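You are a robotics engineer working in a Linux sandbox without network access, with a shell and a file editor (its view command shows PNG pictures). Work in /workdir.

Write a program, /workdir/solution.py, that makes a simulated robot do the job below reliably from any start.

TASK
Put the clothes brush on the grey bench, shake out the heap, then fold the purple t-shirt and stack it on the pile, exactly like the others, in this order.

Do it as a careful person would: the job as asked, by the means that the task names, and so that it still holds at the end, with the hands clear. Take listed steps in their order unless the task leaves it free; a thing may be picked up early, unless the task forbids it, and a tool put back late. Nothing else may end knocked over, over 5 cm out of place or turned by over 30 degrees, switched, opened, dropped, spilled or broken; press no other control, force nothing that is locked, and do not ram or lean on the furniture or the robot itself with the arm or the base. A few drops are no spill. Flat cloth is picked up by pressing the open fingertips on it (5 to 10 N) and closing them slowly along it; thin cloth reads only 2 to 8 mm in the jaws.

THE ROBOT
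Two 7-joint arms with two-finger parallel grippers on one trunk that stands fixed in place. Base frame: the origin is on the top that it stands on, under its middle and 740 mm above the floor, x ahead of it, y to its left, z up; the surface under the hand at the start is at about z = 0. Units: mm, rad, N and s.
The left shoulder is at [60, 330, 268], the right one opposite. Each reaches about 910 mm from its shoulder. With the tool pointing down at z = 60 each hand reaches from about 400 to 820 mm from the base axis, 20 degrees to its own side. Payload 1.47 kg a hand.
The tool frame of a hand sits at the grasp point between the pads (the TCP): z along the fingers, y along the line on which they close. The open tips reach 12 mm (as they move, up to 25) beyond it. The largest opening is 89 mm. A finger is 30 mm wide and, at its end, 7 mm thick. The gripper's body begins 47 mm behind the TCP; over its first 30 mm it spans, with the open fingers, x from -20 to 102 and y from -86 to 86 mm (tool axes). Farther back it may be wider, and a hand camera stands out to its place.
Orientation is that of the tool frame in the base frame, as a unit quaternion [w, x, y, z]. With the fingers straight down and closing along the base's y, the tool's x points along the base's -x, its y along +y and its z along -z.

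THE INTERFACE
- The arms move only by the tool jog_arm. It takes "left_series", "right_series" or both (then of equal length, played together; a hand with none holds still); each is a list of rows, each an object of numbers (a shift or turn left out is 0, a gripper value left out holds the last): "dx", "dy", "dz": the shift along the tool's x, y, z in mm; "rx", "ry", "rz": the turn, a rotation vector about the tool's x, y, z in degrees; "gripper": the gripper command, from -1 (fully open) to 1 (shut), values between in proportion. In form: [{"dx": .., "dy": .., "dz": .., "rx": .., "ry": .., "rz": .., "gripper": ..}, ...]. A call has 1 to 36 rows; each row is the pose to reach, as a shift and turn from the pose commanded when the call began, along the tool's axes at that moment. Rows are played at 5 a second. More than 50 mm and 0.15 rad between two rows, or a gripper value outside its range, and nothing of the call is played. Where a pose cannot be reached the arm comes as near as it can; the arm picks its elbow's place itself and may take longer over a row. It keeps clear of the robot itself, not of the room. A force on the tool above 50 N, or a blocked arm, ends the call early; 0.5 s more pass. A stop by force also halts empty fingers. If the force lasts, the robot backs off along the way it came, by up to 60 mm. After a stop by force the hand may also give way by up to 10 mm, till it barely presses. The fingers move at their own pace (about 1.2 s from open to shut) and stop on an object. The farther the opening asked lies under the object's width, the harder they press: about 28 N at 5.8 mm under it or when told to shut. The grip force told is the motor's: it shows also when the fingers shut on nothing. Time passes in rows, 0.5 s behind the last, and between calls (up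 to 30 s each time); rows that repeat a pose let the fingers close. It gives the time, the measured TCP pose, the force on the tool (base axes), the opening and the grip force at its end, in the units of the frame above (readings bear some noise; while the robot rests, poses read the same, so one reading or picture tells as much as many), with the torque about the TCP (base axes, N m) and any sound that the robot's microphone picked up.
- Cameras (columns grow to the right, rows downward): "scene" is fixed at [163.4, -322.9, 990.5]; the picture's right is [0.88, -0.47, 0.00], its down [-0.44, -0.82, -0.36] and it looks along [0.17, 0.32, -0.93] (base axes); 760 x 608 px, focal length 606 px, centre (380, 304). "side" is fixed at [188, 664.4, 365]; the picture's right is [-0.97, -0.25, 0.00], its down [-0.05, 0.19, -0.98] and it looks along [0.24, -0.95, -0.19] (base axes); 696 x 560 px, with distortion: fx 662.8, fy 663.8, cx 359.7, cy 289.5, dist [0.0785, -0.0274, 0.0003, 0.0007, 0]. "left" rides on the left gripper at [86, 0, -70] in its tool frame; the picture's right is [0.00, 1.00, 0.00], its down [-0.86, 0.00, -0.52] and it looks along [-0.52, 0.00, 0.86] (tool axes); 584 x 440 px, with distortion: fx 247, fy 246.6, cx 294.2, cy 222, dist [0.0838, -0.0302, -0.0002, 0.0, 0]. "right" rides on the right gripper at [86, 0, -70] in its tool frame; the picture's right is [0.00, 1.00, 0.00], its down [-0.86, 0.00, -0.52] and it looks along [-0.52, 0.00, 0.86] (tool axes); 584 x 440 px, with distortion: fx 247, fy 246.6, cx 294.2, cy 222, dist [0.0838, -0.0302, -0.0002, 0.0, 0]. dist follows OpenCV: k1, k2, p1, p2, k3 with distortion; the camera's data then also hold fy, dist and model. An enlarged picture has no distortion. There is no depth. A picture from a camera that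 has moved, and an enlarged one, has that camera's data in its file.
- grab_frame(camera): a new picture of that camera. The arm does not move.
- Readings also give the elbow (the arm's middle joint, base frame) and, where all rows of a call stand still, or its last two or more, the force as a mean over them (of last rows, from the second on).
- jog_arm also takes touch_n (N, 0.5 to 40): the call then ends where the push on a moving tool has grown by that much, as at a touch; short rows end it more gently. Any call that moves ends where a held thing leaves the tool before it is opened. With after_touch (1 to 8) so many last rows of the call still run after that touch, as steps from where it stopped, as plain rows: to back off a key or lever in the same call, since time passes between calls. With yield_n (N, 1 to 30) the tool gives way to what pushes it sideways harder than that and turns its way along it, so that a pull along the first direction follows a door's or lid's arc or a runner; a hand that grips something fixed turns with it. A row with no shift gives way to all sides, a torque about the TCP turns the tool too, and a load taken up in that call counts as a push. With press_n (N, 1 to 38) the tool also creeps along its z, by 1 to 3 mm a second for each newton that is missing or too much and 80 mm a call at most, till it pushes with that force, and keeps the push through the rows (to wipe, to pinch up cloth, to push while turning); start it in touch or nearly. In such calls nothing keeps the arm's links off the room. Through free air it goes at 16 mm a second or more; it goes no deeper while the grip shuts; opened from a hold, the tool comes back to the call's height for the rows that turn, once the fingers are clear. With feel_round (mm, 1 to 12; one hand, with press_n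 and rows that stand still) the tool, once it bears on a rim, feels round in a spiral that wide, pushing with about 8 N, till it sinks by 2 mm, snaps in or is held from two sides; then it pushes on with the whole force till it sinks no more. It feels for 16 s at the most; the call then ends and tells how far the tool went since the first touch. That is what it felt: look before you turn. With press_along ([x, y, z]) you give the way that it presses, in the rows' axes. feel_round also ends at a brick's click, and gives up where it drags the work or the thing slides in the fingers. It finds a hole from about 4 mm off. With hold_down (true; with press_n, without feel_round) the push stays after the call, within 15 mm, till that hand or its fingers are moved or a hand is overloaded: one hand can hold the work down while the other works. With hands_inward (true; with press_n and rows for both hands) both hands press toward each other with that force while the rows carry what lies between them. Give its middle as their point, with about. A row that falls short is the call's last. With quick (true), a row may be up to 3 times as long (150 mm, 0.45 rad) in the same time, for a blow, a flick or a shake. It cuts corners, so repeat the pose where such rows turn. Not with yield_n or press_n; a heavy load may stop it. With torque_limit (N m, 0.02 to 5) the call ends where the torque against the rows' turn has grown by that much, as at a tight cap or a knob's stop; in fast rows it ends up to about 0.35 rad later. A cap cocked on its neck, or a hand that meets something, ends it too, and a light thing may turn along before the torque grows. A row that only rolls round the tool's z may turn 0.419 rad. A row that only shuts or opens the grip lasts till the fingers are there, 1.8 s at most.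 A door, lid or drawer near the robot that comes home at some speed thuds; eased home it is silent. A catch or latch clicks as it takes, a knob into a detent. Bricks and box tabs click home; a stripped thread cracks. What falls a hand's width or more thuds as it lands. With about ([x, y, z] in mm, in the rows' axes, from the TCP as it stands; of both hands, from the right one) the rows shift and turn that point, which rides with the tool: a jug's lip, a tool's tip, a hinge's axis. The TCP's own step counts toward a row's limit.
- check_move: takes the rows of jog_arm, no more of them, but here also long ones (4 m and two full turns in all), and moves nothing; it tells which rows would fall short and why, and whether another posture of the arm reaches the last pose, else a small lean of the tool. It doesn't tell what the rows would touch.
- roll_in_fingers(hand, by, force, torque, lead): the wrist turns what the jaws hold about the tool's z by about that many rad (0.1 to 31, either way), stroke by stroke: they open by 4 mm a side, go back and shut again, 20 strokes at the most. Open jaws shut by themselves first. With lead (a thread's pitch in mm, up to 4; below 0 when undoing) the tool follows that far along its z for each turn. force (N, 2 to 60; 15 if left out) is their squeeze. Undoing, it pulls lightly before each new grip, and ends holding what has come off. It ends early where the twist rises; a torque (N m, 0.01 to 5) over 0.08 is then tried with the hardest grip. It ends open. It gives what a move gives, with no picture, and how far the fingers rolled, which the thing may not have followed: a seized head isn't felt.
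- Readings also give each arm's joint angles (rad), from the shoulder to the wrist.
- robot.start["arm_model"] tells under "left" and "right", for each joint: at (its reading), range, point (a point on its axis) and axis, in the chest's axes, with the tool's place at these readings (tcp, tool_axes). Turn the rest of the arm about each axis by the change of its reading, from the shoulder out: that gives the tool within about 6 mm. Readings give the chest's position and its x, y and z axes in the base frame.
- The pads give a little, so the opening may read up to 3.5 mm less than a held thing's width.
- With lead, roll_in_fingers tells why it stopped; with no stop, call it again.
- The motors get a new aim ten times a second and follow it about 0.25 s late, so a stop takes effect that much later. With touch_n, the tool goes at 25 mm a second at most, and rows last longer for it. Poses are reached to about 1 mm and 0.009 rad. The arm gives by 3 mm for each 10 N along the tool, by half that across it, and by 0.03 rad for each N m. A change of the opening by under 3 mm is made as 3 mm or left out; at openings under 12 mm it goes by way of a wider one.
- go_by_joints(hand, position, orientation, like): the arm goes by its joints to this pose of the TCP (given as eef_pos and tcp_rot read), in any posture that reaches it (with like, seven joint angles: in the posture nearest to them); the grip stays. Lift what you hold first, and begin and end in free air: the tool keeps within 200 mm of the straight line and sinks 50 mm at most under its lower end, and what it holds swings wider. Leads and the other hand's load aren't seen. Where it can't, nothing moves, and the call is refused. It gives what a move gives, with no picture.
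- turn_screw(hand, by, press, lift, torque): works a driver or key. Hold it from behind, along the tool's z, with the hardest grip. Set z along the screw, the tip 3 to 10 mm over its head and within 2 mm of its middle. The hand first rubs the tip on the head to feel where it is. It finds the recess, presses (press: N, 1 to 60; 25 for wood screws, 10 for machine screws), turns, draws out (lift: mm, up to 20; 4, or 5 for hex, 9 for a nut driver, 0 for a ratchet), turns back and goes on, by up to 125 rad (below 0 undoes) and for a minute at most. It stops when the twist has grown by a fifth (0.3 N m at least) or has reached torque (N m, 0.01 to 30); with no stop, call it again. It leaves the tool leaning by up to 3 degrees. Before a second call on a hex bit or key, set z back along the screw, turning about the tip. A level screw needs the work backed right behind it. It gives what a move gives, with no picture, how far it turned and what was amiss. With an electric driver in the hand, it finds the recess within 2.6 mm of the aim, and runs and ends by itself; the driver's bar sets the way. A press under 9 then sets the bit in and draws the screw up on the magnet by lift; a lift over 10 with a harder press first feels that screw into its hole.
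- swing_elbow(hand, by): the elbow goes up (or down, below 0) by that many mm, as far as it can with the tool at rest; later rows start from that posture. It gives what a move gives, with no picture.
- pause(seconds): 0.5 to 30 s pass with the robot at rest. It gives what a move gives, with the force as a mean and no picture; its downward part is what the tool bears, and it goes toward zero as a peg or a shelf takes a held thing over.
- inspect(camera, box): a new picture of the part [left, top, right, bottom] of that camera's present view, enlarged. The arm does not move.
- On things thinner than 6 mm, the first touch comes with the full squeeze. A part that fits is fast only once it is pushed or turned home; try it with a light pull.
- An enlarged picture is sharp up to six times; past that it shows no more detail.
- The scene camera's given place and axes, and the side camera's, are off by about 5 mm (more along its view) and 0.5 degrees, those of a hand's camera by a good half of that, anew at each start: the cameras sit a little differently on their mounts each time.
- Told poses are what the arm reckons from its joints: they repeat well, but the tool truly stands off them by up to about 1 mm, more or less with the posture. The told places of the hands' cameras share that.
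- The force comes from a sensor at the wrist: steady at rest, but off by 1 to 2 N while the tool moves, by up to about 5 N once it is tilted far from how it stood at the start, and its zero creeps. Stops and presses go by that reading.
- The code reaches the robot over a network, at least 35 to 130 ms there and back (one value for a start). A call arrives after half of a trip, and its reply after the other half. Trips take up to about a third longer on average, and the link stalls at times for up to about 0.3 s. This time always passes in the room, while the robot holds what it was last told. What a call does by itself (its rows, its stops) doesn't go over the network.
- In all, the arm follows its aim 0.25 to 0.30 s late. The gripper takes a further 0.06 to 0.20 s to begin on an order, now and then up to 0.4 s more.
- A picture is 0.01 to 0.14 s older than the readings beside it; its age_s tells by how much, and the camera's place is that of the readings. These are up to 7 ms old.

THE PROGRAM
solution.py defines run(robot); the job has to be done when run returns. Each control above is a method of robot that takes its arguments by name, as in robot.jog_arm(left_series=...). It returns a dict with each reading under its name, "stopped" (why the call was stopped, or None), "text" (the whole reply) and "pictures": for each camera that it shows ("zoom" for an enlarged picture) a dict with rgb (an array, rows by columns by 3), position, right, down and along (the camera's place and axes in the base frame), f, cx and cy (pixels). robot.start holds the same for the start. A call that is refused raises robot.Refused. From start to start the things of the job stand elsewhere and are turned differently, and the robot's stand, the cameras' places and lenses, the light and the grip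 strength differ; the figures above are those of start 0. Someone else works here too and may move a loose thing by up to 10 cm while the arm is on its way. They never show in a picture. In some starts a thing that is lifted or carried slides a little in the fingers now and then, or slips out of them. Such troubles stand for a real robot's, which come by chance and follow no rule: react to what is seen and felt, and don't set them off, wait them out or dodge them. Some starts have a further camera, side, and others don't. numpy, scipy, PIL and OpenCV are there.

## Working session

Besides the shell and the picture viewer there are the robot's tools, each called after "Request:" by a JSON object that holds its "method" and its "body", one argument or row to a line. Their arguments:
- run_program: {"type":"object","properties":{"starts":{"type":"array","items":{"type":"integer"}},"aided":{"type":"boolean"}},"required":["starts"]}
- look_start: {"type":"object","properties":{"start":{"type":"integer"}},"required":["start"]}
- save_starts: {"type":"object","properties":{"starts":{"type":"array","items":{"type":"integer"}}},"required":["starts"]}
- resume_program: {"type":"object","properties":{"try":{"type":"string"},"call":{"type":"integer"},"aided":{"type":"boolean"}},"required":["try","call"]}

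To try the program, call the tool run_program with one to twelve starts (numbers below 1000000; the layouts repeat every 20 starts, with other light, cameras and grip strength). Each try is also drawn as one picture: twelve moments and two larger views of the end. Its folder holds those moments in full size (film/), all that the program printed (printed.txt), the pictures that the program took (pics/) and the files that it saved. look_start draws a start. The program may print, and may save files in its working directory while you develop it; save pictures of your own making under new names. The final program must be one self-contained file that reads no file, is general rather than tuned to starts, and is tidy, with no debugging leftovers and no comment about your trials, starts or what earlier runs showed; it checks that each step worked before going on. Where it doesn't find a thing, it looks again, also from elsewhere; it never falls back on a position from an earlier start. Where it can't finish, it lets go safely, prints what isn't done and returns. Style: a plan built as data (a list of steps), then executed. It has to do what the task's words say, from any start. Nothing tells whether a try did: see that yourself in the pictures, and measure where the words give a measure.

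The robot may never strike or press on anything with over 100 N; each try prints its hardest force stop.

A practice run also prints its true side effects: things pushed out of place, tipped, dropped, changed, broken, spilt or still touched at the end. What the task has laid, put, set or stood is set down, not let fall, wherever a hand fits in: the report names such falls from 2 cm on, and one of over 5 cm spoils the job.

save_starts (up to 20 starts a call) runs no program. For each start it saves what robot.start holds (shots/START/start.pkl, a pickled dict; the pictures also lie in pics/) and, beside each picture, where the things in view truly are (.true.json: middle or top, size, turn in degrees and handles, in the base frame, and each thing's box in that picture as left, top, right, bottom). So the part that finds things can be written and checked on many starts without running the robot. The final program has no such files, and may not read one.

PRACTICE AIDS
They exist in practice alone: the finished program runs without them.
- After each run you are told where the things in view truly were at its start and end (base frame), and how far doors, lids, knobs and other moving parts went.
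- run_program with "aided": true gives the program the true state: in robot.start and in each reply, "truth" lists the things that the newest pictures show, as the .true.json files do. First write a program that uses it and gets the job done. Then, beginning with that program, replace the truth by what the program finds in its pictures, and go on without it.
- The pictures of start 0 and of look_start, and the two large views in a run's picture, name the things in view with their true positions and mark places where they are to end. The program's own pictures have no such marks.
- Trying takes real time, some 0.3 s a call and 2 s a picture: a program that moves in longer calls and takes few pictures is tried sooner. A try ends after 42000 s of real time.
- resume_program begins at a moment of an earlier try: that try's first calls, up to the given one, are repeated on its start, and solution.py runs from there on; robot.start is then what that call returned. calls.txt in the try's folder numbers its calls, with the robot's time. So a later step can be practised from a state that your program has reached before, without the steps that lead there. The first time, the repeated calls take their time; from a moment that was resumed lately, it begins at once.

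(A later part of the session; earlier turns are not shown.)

View /workdir/runs/022_start68/seq.png

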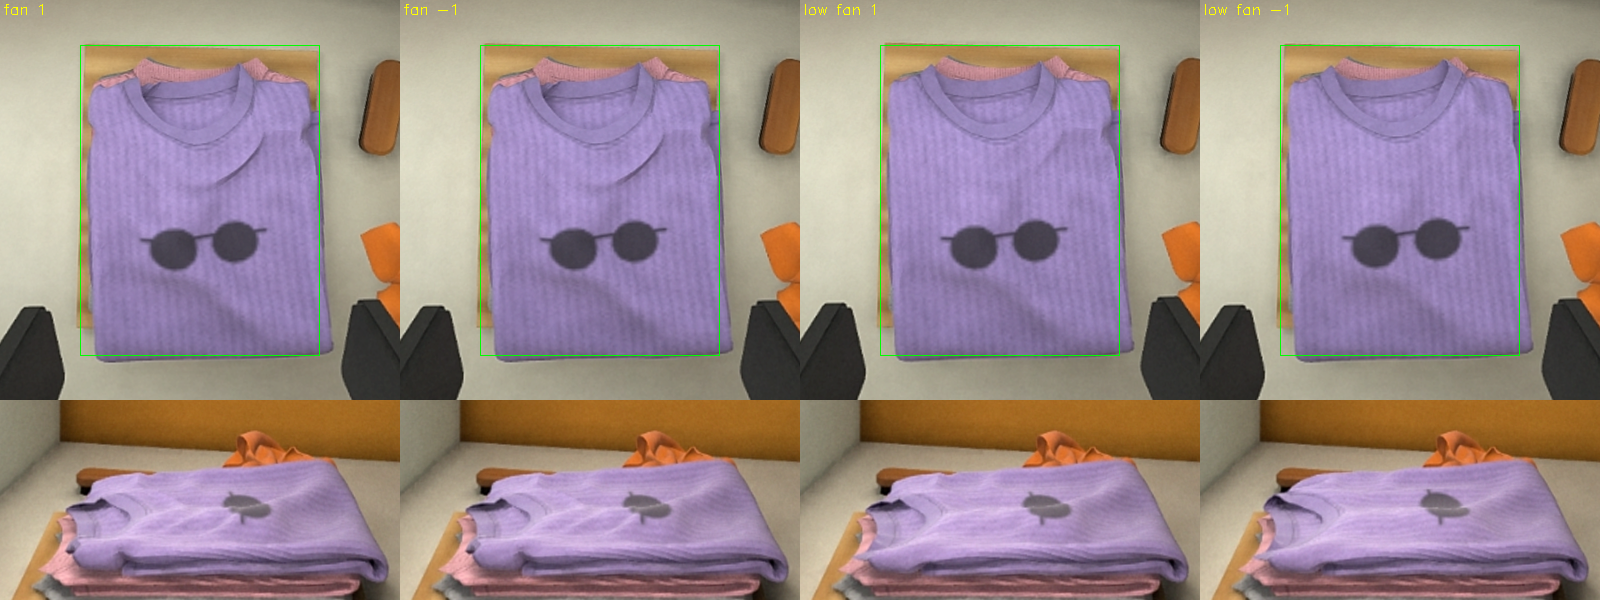

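```bash
cd /workdir && wc -l dev/p1.py dev/p2.py dev/p3.py dev/p4.py dev/dbg.py && cat dev/p4.py
```

```text
  407 dev/p1.py
  183 dev/p2.py
  247 dev/p3.py
  727 dev/p4.py
  126 dev/dbg.py
 1690 total


# ---------------------------------------------------------------- the job

BRUSH_SIZE, BRUSH_HEIGHT = (122.0, 42.0), 30.0
TRAY_SIZE, TRAY_HEIGHT = (310.0, 230.0), 50.0
PILE_SEEN, PILE_HEIGHT = (340.0, 276.0), 44.0       # the pile's top, short of the collar's points
PACKET = (362.0, 284.0)                             # the folded shirt
PINCH_OPENING, TWO_LAYERS = 60.0, 3.35              # the jaws before a pinch, and on front and back of the shirt
PLEAT = 20.0                    # a fold comes to lie so far beyond the fingertips that laid it
HANG_X = 235.0                  # the shirt hangs clear of the arms' feet here
COLLAR_Y = 260.0                # the right hand still reaches the collar here
HEM_BITE = 38.0                 # so much of the hem goes between the fingers
TUNE = dict(short=95.0, hem_in=32.0, inset=18.0, thick=9.0, touch=-200.0, fold=-191.0, sweep=55.0, rise=8.0, sleeve=120.0)


class Job:
    def __init__(self, robot):
        self.robot = robot
        self.arms = Arms(robot)
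        self.room = self.pile = self.lane = self.hem_y = None
        self.tray_place = self.tray_home = None
        self.hold = self.fit = self.corner = self.seen = self.strip = self.packet = None
        self.stacked = False
        self.face_up = False        # known from an earlier sight of the print, which a flap may hide

    # ------------------------------------------------------------ looking

    def picture(self, hand):
        """A picture by a hand's camera, with points along the links that may stand in its way."""
        reply = self.robot.grab_frame(camera=hand)
        links = []
        for arm in HANDS:
            position, turn = self.arms.tcp(arm)
            joints = [SHOULDER[arm] * [1, 1, 0], SHOULDER[arm], self.arms.now[arm + "_elbow"], position - turn.apply([0, 0, 247])]
            for start, end in itertools.pairwise(joints + [position] * (arm != hand)):
                links += list(np.linspace(start, end, 8))
        return {**reply["pictures"][hand], "links": links}

    def look(self, places, z=340.0, heading=None):
        """Pictures from above a place for each hand named."""
        paths = {}
        for hand, place in places.items():
            facing = outward(hand, place) if heading is None else heading
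            offset = place - 84 * direction(facing) - SHOULDER[hand][:2]
            place = SHOULDER[hand][:2] + np.clip(length(offset) + 34, 340, 700) * direction(bearing(offset))
            paths[hand] = [{"z": max(self.arms.pose(hand)[2], min(z, 200))},
                           {"place": place, "z": z, "heading": facing, "lean": 22, **UPRIGHT, "opening": WIDE_OPEN}]
        self.arms.move(paths)
        return [self.picture(hand) for hand in places]

    def rest(self, *hands):
        """Move hands up and aside, out of the other one's way."""
        places = {"left": np.array([270.0, 590.0]), "right": np.array([300.0, max(-560.0, self.room.right + 160)])}
        self.arms.move({hand: [{"z": max(self.arms.pose(hand)[2], 160)},
                               {"place": places[hand], "z": 310, "heading": outward(hand, places[hand]), **UPRIGHT, "opening": WIDE_OPEN}]
                        for hand in hands})

    def work_with(self, hand):
        self.rest(*(other for other in HANDS if other != hand))
        return hand

    def find(self, what, hand, near, size, heights, tolerance=28):
        """Find a thing by its colour and size, from above a place and else from around it."""
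        for shift in ((0, 0), (20, 20), (-70, 70), (70, -70), (0, 150)):
            pictures = self.look({hand: near + shift})
            for top, lies_there in heights:
                view = View(pictures, top - 2, self.room)
                box = find_box(view, what, size, tolerance)
                if box and lies_there(box.middle):
                    return box, top
            near = patch_middle(view, what, near) if size[1] > 100 else near
        raise Trouble(f"the {what} is not in sight")

    def on_pile(self, place):
        return self.pile.distance(place) < 0

    def floor(self, place):
        return PILE_HEIGHT * self.on_pile(place)

    def see_shirt(self, z=5.0, heaped=False):
        """Look over the whole lane with both hands; again from elsewhere if a part was hidden."""
        middle, pictures = np.array([self.room.back - 220, self.hem_y + 335]), []
        for shift, apart in (([0, 0], 190), ([-130, 0], 260), ([-60, -260], 190)):
            pictures += self.look({hand: middle + shift + [0, SIDE[hand] * apart] for hand in HANDS}, heading=0)
            if heaped and len(pictures) < 4:
                continue
            view = View(pictures, z, self.room, carve=heaped)
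            if area(opened(view.mask("shirt"), 20)) > 15000 and Shirt(view).hidden < 60:
                break
        return Shirt(view)

    def find_pile(self, near):
        top, _ = self.find("pile", self.work_with("right"), near, PILE_SEEN, [(PILE_HEIGHT, lambda _: True)])
        self.pile = Box(top.middle, PACKET, top.angle)

    def survey(self):
        for hand in sorted(HANDS, key=lambda hand: -SIDE[hand] * self.arms.pose(hand)[1]):
            pose = np.array([415, 20 + 350 * SIDE[hand], 375, 0, 24, 0, 0.0])
            self.arms.unwind(hand, pose[:3], orientation(hand, pose))
        pictures = [self.picture(hand) for hand in HANDS]
        self.room = self.arms.room = find_room(View(pictures, 0.0, None))
        view = View(pictures, 0.0, self.room)
        ends = {"pile": self.room.right + 350, "tray": self.room.left - 200}
        rough = {what: patch_middle(view, what, np.array([self.room.back - 350, y])) for what, y in ends.items()}
        self.find_pile(rough["pile"])
        self.tray_place = rough["tray"]
        self.lane = (self.pile.corners()[:, 1].max() + 10, self.room.left - 5)
        self.hem_y = max(self.lane[0] + 45, min(-130, self.room.left - 650))

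    # ------------------------------------------------------------ the brush and the tray

    def grasp(self, hand, place, heading, z, opening, width):
        """Take a rigid thing from above."""
        self.arms.move({hand: [{"place": place, "z": max(z + 130, 220), "heading": heading, **UPRIGHT, "opening": opening},
                               {"z": z + 45, "speed": STEADY}]}, speed=STEADY)
        if not self.arms.move({hand: [{"z": z}]}, speed=5, touch_n=6):
            self.arms.move({hand: [{"opening": 0}, {}, {}]}, speed=SLOW)
            if width[0] < self.arms.gap(hand) < width[1]:
                self.arms.holding.add(hand)
                return
        self.arms.move({hand: [{"opening": opening}, {}, {"z": z + 120}]}, speed=STEADY)
        raise Trouble("the fingers did not close on the thing")

    def set_down(self, hand, z, opening):
        """Lower what the hand holds till it stands, at about z, and let go."""
        self.arms.move({hand: [{"z": min(z + 18, self.arms.pose(hand)[2])}]}, speed=SLOW)
        self.arms.move({hand: [{"z": max(z - 20, 3)}]}, speed=3, touch_n=2)
        self.arms.move({hand: [{"opening": opening}, {}, {}, {"z": z + 110}]}, speed=SLOW)

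    def find_brush(self, near):
        return self.find("brush", "right", near, BRUSH_SIZE,
                         [(PILE_HEIGHT + BRUSH_HEIGHT, self.on_pile), (BRUSH_HEIGHT, lambda _: True)], tolerance=22)

    def free_place(self):
        """A clear place for the brush, right of the pile, and its heading there."""
        view = View(self.look({"right": np.array([self.room.back - 230, max(self.pile.middle[1] - 230, self.room.right + 140)])}), 0.0, self.room)
        bare = opened(view.mask("bench"), 6)
        clearance = depth_map(closed(bare, 10) & (MAP[..., 0] < self.room.back) & (self.pile.distance(MAP) > 20))
        options = []
        for x, y, axis in itertools.product(np.arange(250, self.room.back - 90, 15),
                                            np.arange(self.room.right + 60, self.pile.middle[1] - 120, 15), (0, 45, 90, 135)):
            place = np.array([x, y])
            room = value_at(clearance, place + np.outer([-45, 0, 45], direction(axis))).min()
            options.append((min(room, 75) - self.pile.distance(place) / 10, room, place, heading_along("right", place, axis)))
        for _, room, place, heading in sorted(options, key=lambda option: -option[0]):
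            if room > 40 and self.room.strain("right", place, heading) == 0:
                return place, heading
        raise Trouble("the bench has no free place for the brush")

    def put_brush_on_bench(self):
        place, heading = self.free_place()
        brush, top = self.find_brush(self.pile.at(0, 70))
        z = top - BRUSH_HEIGHT + 6
        self.grasp("right", brush.middle, heading_along("right", brush.middle, brush.angle), z, 80, (26, 50))
        self.arms.move({"right": [{"z": PILE_HEIGHT + 24}, {"place": place, "heading": heading}]}, speed=SLOW)
        self.set_down("right", 6, 66)
        brush, top = self.find_brush(place)
        if top > BRUSH_HEIGHT or brush.middle[1] > self.pile.middle[1] or self.pile.distance(brush.corners()).min() < 5:
            raise Trouble("the brush does not lie clear of the pile")

    def parking_side(self):
        return 1 if self.room.left > 660 else -1

    def find_tray(self):
        hand = self.work_with("left" if self.tray_place[1] > -100 else "right")
        tray, _ = self.find("tray", hand, self.tray_place, TRAY_SIZE,
                            [(PILE_HEIGHT + TRAY_HEIGHT, self.on_pile), (TRAY_HEIGHT, lambda _: True)])
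        return Box(tray.middle, TRAY_SIZE, wrap(tray.angle, 45 * self.parking_side(), 180))

    def tray_grip(self, tray, goal):
        """The strain, the hand, the wall and the turn for carrying the tray by the middle of a long wall."""
        options = []
        for hand, side, half_turn in itertools.product(HANDS, (1, -1), (0, 180)):
            wall = side * (TRAY_SIZE[1] / 2 - 4)
            strain = sum(self.room.strain(hand, box.at(0, wall), box.angle + half_turn, z=60) for box in (tray, goal))
            options.append((strain - SIDE[hand] * side + half_turn / 90, hand, wall, half_turn))
        return min(options)

    def carry_tray(self, tray, goal):
        """The way leads round the foot of the arm that carries, and high over the shirt."""
        _, hand, wall, half_turn = self.tray_grip(tray, goal)
        foot, path = SHOULDER[self.work_with(hand)][:2], []
        ends = [(outward(hand, box.middle), length(box.middle - foot), box.angle, 230 if box.middle[0] > 280 else 120) for box in (tray, goal)]
        for around, radius, angle, z in np.linspace(*ends, 7):
            middle = np.clip(foot + radius * direction(around), [-200, self.room.right + 210], [self.room.back - 210, 1000])
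            path.append({"place": Box(middle, TRAY_SIZE, angle).at(0, wall), "z": z, "heading": angle + half_turn})
        path[0]["place"], path[-1]["place"] = tray.at(0, wall), goal.at(0, wall)
        self.grasp(hand, path[0]["place"], path[0]["heading"], self.floor(tray.middle) + 16, 45, (0.8, 8))
        self.arms.move({hand: [{"z": self.floor(tray.middle) + 50, "speed": SLOW}, *path]}, speed=40)
        self.set_down(hand, self.floor(goal.middle) + 16, 45)
        self.tray_place = goal.middle

    def bring_tray(self, tray, goal, relay):
        """Move the tray till it stands at the goal; by way of a relay place if no hand reaches both."""
        for _ in range(4):
            if length(tray.middle - goal.middle) < 20 and abs(tray.angle - goal.angle) < 10:
                return
            stops = [stop for stop in (goal, relay) if self.tray_grip(tray, stop)[0] < math.inf]
            if not stops:
                break
            self.carry_tray(tray, stops[0])
            tray = self.find_tray()
        raise Trouble("the tray does not get to its place")

    def park_tray(self):
        """The shirt needs the tray's place too, so the tray waits beside the foot of an arm."""
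        tray, side = self.find_tray(), self.parking_side()
        self.tray_home = self.tray_home or tray
        wall = np.array([[TRAY_SIZE[1] / 2, 590 * side + along] for along in np.linspace(-155, 155, 12)])
        x = next((x for x in np.arange(30.0, -10.0, -5.0) if self.pile.distance(wall + [x, 0]).min() > 45), -10.0)
        self.bring_tray(tray, Box(np.array([x, 590.0 * side]), TRAY_SIZE, 90.0 * side), Box(self.pile.at(0, 10), TRAY_SIZE, self.pile.angle))

    def return_tray(self):
        relay = Box(np.array([self.room.back - 330, max(self.lane[0] + 170, 0)]), TRAY_SIZE, 0.0)
        self.bring_tray(self.find_tray(), self.tray_home, relay)

    # ------------------------------------------------------------ handling cloth

    def easiest(self, hand, place, axis, freedom=90):
        """The strain and heading of the best pinch at a place, with the jaws closing about across an axis."""
        options = []
        for off in sorted(range(-freedom, freedom + 1, 15), key=abs):
            heading = heading_along(hand, place, axis + off)
            options.append((self.room.strain(hand, place, heading) + abs(off) / 3, heading))
        return min(options)

    def descend(self, heights):
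        """Lower the hands onto the cloth; near the pile's edge so slowly that a finger may meet it."""
        wary = any(abs(self.pile.distance(self.arms.pose(hand)[:2])) < 75 and z < PILE_HEIGHT for hand, z in heights.items())
        self.arms.move({hand: [{"z": max(z, (PILE_HEIGHT + 14) * wary)}] for hand, z in heights.items()}, speed=STEADY)
        if wary and self.arms.move({hand: [{"z": z}] for hand, z in heights.items()}, speed=5, touch_n=12):
            raise Trouble("a finger met the pile")

    def pinch(self, spots, top=5.0, opening=PINCH_OPENING):
        """Press the open fingertips on the cloth and close them along it. spots: hand -> (place, heading)."""
        if any(self.room.strain(hand, *spot) == math.inf for hand, spot in spots.items()):
            raise Trouble("the place to pinch is out of reach")
        self.arms.move({hand: [{"place": place, "z": top + 130, "heading": heading, **UPRIGHT, "opening": opening}]
                        for hand, (place, heading) in spots.items()})
        self.descend(dict.fromkeys(spots, top + 4))
        self.arms.move({hand: [{}, {"opening": 0}, {}] for hand in spots}, speed=STEADY, press_n=6)
        self.check_caught(spots)

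    def pinch_through(self, spots):
        """Pinch front and back together; a hand that got only one of them tries again, nearer to the other hand."""
        self.pinch(spots)
        middle, again = np.mean([place for place, _ in spots.values()], axis=0), {}
        for hand, (place, heading) in spots.items():
            nearer = place + 18 * direction(bearing(middle - place))
            if self.arms.gap(hand) < TWO_LAYERS and self.room.strain(hand, nearer, heading) < math.inf:
                again[hand] = nearer, heading
< truncated lines 260-478 >
        ends, shirt = self.fit.fold_ends(), self.fit.shirt
        if ends is None:
            return None
        fold = shirt.edge[(shirt.normals[:, 0] < -0.8) & (shirt.edge[:, 1] < ends[0, 1]) & (shirt.edge[:, 1] > ends[1, 1])]
        if len(fold) < 40:
            return None
        line = np.polyfit(fold[:, 1], fold[:, 0], 1)
        halves = ends[:, 0] - FOLD_ENDS[:, 1] - np.polyval(line, ends[:, 1])
        if np.abs(np.polyval(line, fold[:, 1]) - fold[:, 0]).max() > 20 or (np.abs(halves - PACKET[1] / 2) > [19, 40]).any():
            return None
        spots = {hand: self.side_grip(hand, anchor, points) for hand, anchor, points in zip(HANDS, FOLD_ENDS, (SLEEVE_GRIPS, HEM_GRIPS))}
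        if not all(spots.values()):
            return None
        grips, across = np.array([place for place, _ in spots.values()]), direction(-math.degrees(math.atan(line[0])))
        beyond = (grips[:, 0] - np.polyval(line, grips[:, 1])) * across[0] - np.clip(2 * halves[0], PACKET[1] - 5, PACKET[1] + 6)
        return spots, beyond, across

    def side_grip(self, hand, anchor, points):
        """The place and heading of an early one of some points on the pattern's far side that lies well on the cloth."""
        side, options = [1, self.fit.free_side()], [(math.inf, 0, None)]
        for rank, place in enumerate(self.fit.locate(anchor * side, spread=170, share=0).place(points * side), 1):
            strain, heading = self.easiest(hand, place, 90)
            if value_at(self.fit.shirt.depth, place) > 18:
                options.append((strain + 10 * rank, rank, (place, heading)))
        return min(options)[2]

    def fold_second_side(self):
        """The sleeve flops back over the fingers that carry it, so they brush it inward as they leave."""
        spots, beyond, across = self.second_fold()
        self.pinch_through(spots)
        paths = {}
        for (hand, (grip, _)), radius, brush in zip(spots.items(), beyond, (TUNE["sleeve"], 20)):
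            way, start = 2 * radius - PLEAT - 8, self.arms.pose(hand)[:2]
            start += ((grip - start) @ across) * across
            paths[hand] = [{"place": start - share * way * across, "z": 16 + rise * (0.6 * radius - 5)}
                           for share, rise in ((0.03, 0.2), (0.25, 0.8), (0.55, 1.0), (0.85, 0.6), (1.0, 0.05))]
            paths[hand] += [{}, {"opening": 40}, {"z": 26}, {"place": np.maximum(start - (way + brush) * across, [225, -1000])}, {"z": 130}]
        self.arms.move(paths, speed=35)

    def check_strip(self):
        self.seen = self.see_shirt(z=8)
        self.strip = self.seen.folded(90)
        self.check_shape(self.seen, self.strip, (675, PACKET[1]), (40, 24), 18)

    def check_shape(self, shirt, box, size, tolerance, stray):
        if (np.abs(np.subtract(box.size, size)) > tolerance).any():
            raise Trouble(f"the folded shirt measures {box.size[0]:.0f} by {box.size[1]:.0f} mm")
        if np.abs(box.local(shirt.edge)[:, 1]).max() > box.size[1] / 2 + stray:
            raise Trouble("a part of the shirt sticks out")

    def within_sides(self, box, along, inset):
        """For each hand how far across the folded shirt it grips; the left one takes the far side."""
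        edge = box.local(self.seen.edge)
        beside = edge[np.abs(edge[:, 0] - along) < 55, 1]
        return {hand: np.median(beside[SIDE[hand] * beside < 0]) + SIDE[hand] * inset for hand in HANDS}

    def take_hem(self):
        self.find_pile(self.pile.middle)
        strip, edge = self.strip, self.strip.local(self.seen.edge)
        for hand, across in self.within_sides(strip, 85 - strip.size[0] / 2, 30).items():
            hem = edge[np.abs(edge[:, 1] - across) < 10, 0].min(initial=30 - strip.size[0] / 2)
            self.scoop({hand: strip.at(hem + HEM_BITE, across)}, strip.angle, HEM_BITE + 20, 7, 9)
            self.arms.move({hand: [{"z": 22, "tilt": 0, "slant": -12}]}, speed=SLOW)

    def see_collar(self, angle):
        """The middle of the strip at its collar's points, seen by the hands that hold up its hem; or None."""
        shirt = Shirt(View([self.picture("left")], 6.0, self.room, fingers_open=False))
        hands = self.arms.bar()[:2]
        edge, normals = turned(shirt.edge - hands, -angle), turned(shirt.normals, -angle)
        front = edge[(normals[:, 0] > 0.5) & (edge[:, 0] > 60) & (np.abs(edge[:, 1]) < 160)]
        if len(front) < 15:
            return None
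        tip = np.sort(front[:, 0])[-2]
        sides = [edge[(side * normals[:, 1] > 0.85) & (side * edge[:, 1] > 80) & (np.abs(edge[:, 0] - tip + 85) < 35), 1] for side in (1, -1)]
        if min(map(len, sides)) < 3 or abs(np.median(sides[0]) - np.median(sides[1]) - self.strip.size[1]) > 40:
            return None
        return hands + turned([tip, np.mean([np.median(side) for side in sides])], angle)

    def fold_hem_over(self):
        """The strip is drawn along till both hands will reach its collar; then its hem goes over in a low arc."""
        strip, z = self.strip, 145.0
        start, collar = self.arms.bar()[:2], strip.at(strip.size[0] / 2)
        pull = max(collar[1] - COLLAR_Y, 50)
        turn = np.array([max(start[0], 325 + 0.1 * pull), start[1] + 50 - pull])
        angle = bearing(collar - turn)
        collar, along = collar - pull * direction(angle), direction(angle)
        self.arms.carry([{"z": 45, "speed": SLOW}, {"place": (3 * start + turn) / 4, "z": 90, "slant": -22},
                         {"place": turn, "z": z, "angle": angle - 90}])
        for before in (245, 205):
            self.arms.carry([{"place": collar - before * along, "slant": 0}, {}])
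            if (seen := self.see_collar(angle)) is not None:
                break
        else:
            raise Trouble("the collar is not in sight")
        end = seen - (TUNE["short"] + HEM_BITE - 3) * along
        self.arms.carry([{"place": end - 80 * along, "z": z - 35}, {"place": end - 30 * along, "z": 62, "speed": SLOW},
                         {"place": end, "z": 28, "speed": SLOW}, {}, {"opening": 30}, {},
                         {"place": end + 30 * along, "z": 46, "speed": SLOW}, {"z": 130}])
        self.packet = Box(seen - PACKET[0] / 2 * along, PACKET, angle)

    def check_packet(self):
        self.see_packet("left", self.packet.at(70))
        self.check_shape(self.seen, self.packet, (PACKET[0] + 10, PACKET[1]), (25, 24), 15)

    def see_packet(self, hand, above):
        heights = 12 + PILE_HEIGHT * np.clip(1.2 - self.pile.distance(MAP) / 80, 0, 1)
        self.seen = Shirt(View(self.look({self.work_with(hand): above}, z=370), heights, self.room))
        self.packet = self.seen.folded(self.packet.angle)

    def take_packet(self):
        """Each hand takes a pleat of a side that includes the edge of the hem."""
        self.find_pile(self.pile.middle)
        packet = self.packet
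        along = packet.size[0] / 2 - TUNE["short"] - TUNE["hem_in"]
        spots = {hand: packet.at(along, across) for hand, across in self.within_sides(packet, along - 20, TUNE["inset"]).items()}
        self.scoop(spots, packet.angle + 180, 86, TUNE["thick"], 22)

    def touch_down(self, width, z):
        """Where along the pile the laying starts: at its near end, as far as the right shoulder allows."""
        for along in np.arange(TUNE["touch"], -130, 2.0):
            tips = np.array([self.pile.at(along, side * width / 2) for side in (1, -1)])
            margin = self.room.lean("left", [*tips[0], z, self.pile.angle + 90, 0, 0, 40])[1][0]
            if length(tips - SHOULDER["right"][:2]).min() > 118 and tips[:, 0].min() > 110 and margin >= 0:
                break
        return along

    def stack(self):
        """Hung by its open end and laid down away from the robot, the packet turns face up."""
        packet, pile = self.packet, self.pile
        bar, back = self.arms.bar(), -direction(packet.angle)
        hang = packet.size[0] - TUNE["short"] - TUNE["hem_in"]
        lifted = bar[:2] + 0.8 * hang * back + [0.9 * (150 - self.room.leeway("right")), 0]
        top, low, turn = PILE_HEIGHT + hang + 10, PILE_HEIGHT + 28, pile.angle + 180 - packet.angle
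        start, end = self.touch_down(bar[5], top - 10), hang + TUNE["fold"]
        turning_place = np.array([min(300, self.room.back - 380), lifted[1]])
        self.stacked = True
        self.arms.carry([{"z": 30, "slant": -12, "speed": SLOW}, {"place": bar[:2] + 50 * back, "z": 100, "slant": 0, "speed": SLOW},
                         {"place": lifted, "z": hang + 40},
                         {"place": (lifted + turning_place) / 2, "z": top + 30, "angle": bar[4] + turn / 2, "slant": 28},
                         {"place": turning_place, "z": PILE_HEIGHT + 335, "angle": bar[4] + turn, "slant": 40},
                         {"place": np.maximum(pile.at(start), [260, -1000])}, {"place": pile.at(start), "speed": SLOW}, {}, {}])
        self.arms.carry([{"z": top + 10, "speed": SLOW}, {"place": pile.at(start + 6), "z": top - 10, "speed": SLOW},
                         {"place": pile.at(start + 95), "z": top - 90, "slant": 25, "speed": 35},
                         {"place": pile.at(end - 35), "z": low + 27, "slant": 5, "speed": 35},
                         {"place": pile.at(end), "z": low, "speed": SLOW}, {},
                         {"place": pile.at(end + 20), "z": low + TUNE["rise"], "slant": -10, "opening": 56}, {},
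                         {"place": pile.at(end + 20 + TUNE["sweep"]), "z": low + 6, "speed": SLOW}, {"z": low + 100, "slant": 0}])

    def brush_over(self, start, end, height):
        """Pass the fingertips just over the shirt on the pile, to turn over what has flopped back."""
        heading = heading_along("right", start, self.pile.angle + 90)
        self.arms.move({"right": [{"place": start, "z": PILE_HEIGHT + 110, "heading": heading, **UPRIGHT, "opening": 26}]})
        self.arms.move({"right": [{"z": PILE_HEIGHT + height}, {"place": end, "speed": SLOW}, {"z": PILE_HEIGHT + 110}]}, speed=STEADY)

    def stroke(self, place, shift, force, turn=0.0):
        """Wipe the open fingertips over the shirt on the pile."""
        heading = heading_along("right", place, self.pile.angle)
        self.arms.move({"right": [{"place": place, "z": PILE_HEIGHT + 110, "heading": heading, **UPRIGHT, "opening": 80}]})
        self.arms.move({"right": [{"z": PILE_HEIGHT + 18}]}, speed=STEADY)
        self.arms.move({"right": [*[{}] * 6, {"place": place + shift, "heading": heading + turn}, {}]}, speed=6, press_n=force)
        self.arms.move({"right": [{"z": PILE_HEIGHT + 110}]}, speed=STEADY)

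    def draw(self, place, shift):
        """Pinch the top layers of the shirt on the pile, and draw them along."""
        heading = heading_along("right", place, self.pile.angle + 90)
        self.pinch({"right": (place, heading)}, top=PILE_HEIGHT + 14, opening=44)
        z = PILE_HEIGHT + 24
        self.arms.move({"right": [{"z": z}, {"place": place + shift}, {}, {"opening": 44}, {}, {"z": z + 90, "speed": STEADY}]}, speed=12)

    def edges_on_pile(self):
        """The near, far, right and left edges of the shirt, in the pile's axes."""
        self.packet = self.pile
        self.see_packet("right", self.pile.middle)
        low, high = np.percentile(self.pile.local(self.seen.edge), [1, 99], axis=0)
        return np.array([low[0], high[0], low[1], high[1]])

    def square_up(self):
        near, far, right, left = self.edges_on_pile()
        self.check_shape(self.seen, self.packet, PACKET, (30, 24), 15)
        if area(self.seen.print) < 450:
            raise Trouble("the shirt does not lie face up")

    # ------------------------------------------------------------ ending

    def let_go(self):
        """Put down whatever is held, open the hands above it, and part them one at a time."""
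        hands = [hand for hand in HANDS if self.arms.opening[hand] < 25]
        self.arms.holding.clear()
        if hands:
            stages = [([{"z": min(130, *(self.arms.pose(hand)[2] for hand in hands))}], {"speed": STEADY}),
                      ([{"z": 20}], {"speed": 5, "touch_n": 4}), ([{"opening": 60}, {}, {"z": 220}], {"speed": STEADY})]
            for path, options in stages:
                with contextlib.suppress(Trouble, self.robot.Refused):
                    self.arms.move(dict.fromkeys(hands, path), **options)
        for hand in ("left", "right", "left"):
            with contextlib.suppress(Trouble, self.robot.Refused):
                self.rest(hand)

    def clear_hands(self):
        self.rest(*HANDS)


@dataclass
class Step:
    name: str
    action: callable
    tries: int = 6
    back_to: tuple = ()         # where to go on after its failures, in turn; by default the step is repeated


SHAKE, SPREAD, STRIP, PACK, TRAY = ("shake out the heap", "spread the shirt", "check the folded sides",
                                    "check the folded shirt", "put the tray back")
PLAN = [
    Step("look over the bench", Job.survey, tries=3),
    Step("put the brush on the bench", Job.put_brush_on_bench),
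    Step("make room", Job.park_tray, tries=4),
    Step(SHAKE, Job.shake_out),
    Step(SPREAD, Job.spread, tries=10, back_to=(SHAKE,)),
    Step("fold the first side", Job.fold_first_side, back_to=(SPREAD, SPREAD, SHAKE)),
    Step("fold the second side", Job.fold_second_side, back_to=(SPREAD, SHAKE)),
    Step(STRIP, Job.check_strip, back_to=(SHAKE,)),
    Step("take the hem", Job.take_hem, back_to=(STRIP, STRIP, SHAKE)),
    Step("fold the hem over", Job.fold_hem_over, back_to=(SHAKE,)),
    Step(PACK, Job.check_packet, back_to=(SHAKE,)),
    Step("take the folded shirt", Job.take_packet, back_to=(PACK, PACK, SHAKE)),
    Step("stack it on the pile", Job.stack, back_to=(SHAKE,)),
    Step("square it up", Job.square_up, back_to=(SHAKE,)),
    Step(TRAY, Job.return_tray, tries=3),
    Step("clear the hands", Job.clear_hands, tries=2),
]
PATIENCE = 1700.0               # seconds, after which the shirt is not shaken out anew


def run(robot):
    job = Job(robot)
    names = [step.name for step in PLAN]
    failures = dict.fromkeys(names, 0)
    index = 0
    while index < len(PLAN):
        step = PLAN[index]
        try:
            step.action(job)
            print(f"done: {step.name}")
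            index += 1
        except (Trouble, robot.Refused, ValueError) as trouble:
            print(f"could not {step.name}: {trouble}")
            if job.room:
                job.let_go()
            again = step.back_to[failures[step.name] % len(step.back_to)] if step.back_to else step.name
            failures[step.name] += 1
            if failures[step.name] < step.tries and (again != SHAKE or job.arms.now["clock"] < PATIENCE):
                index = names.index(again)
            else:
                closing = names.index(TRAY) if job.tray_home and index < names.index(TRAY) else len(PLAN)
                print("not done: " + ", ".join(names[index:closing]))
                index = closing
```

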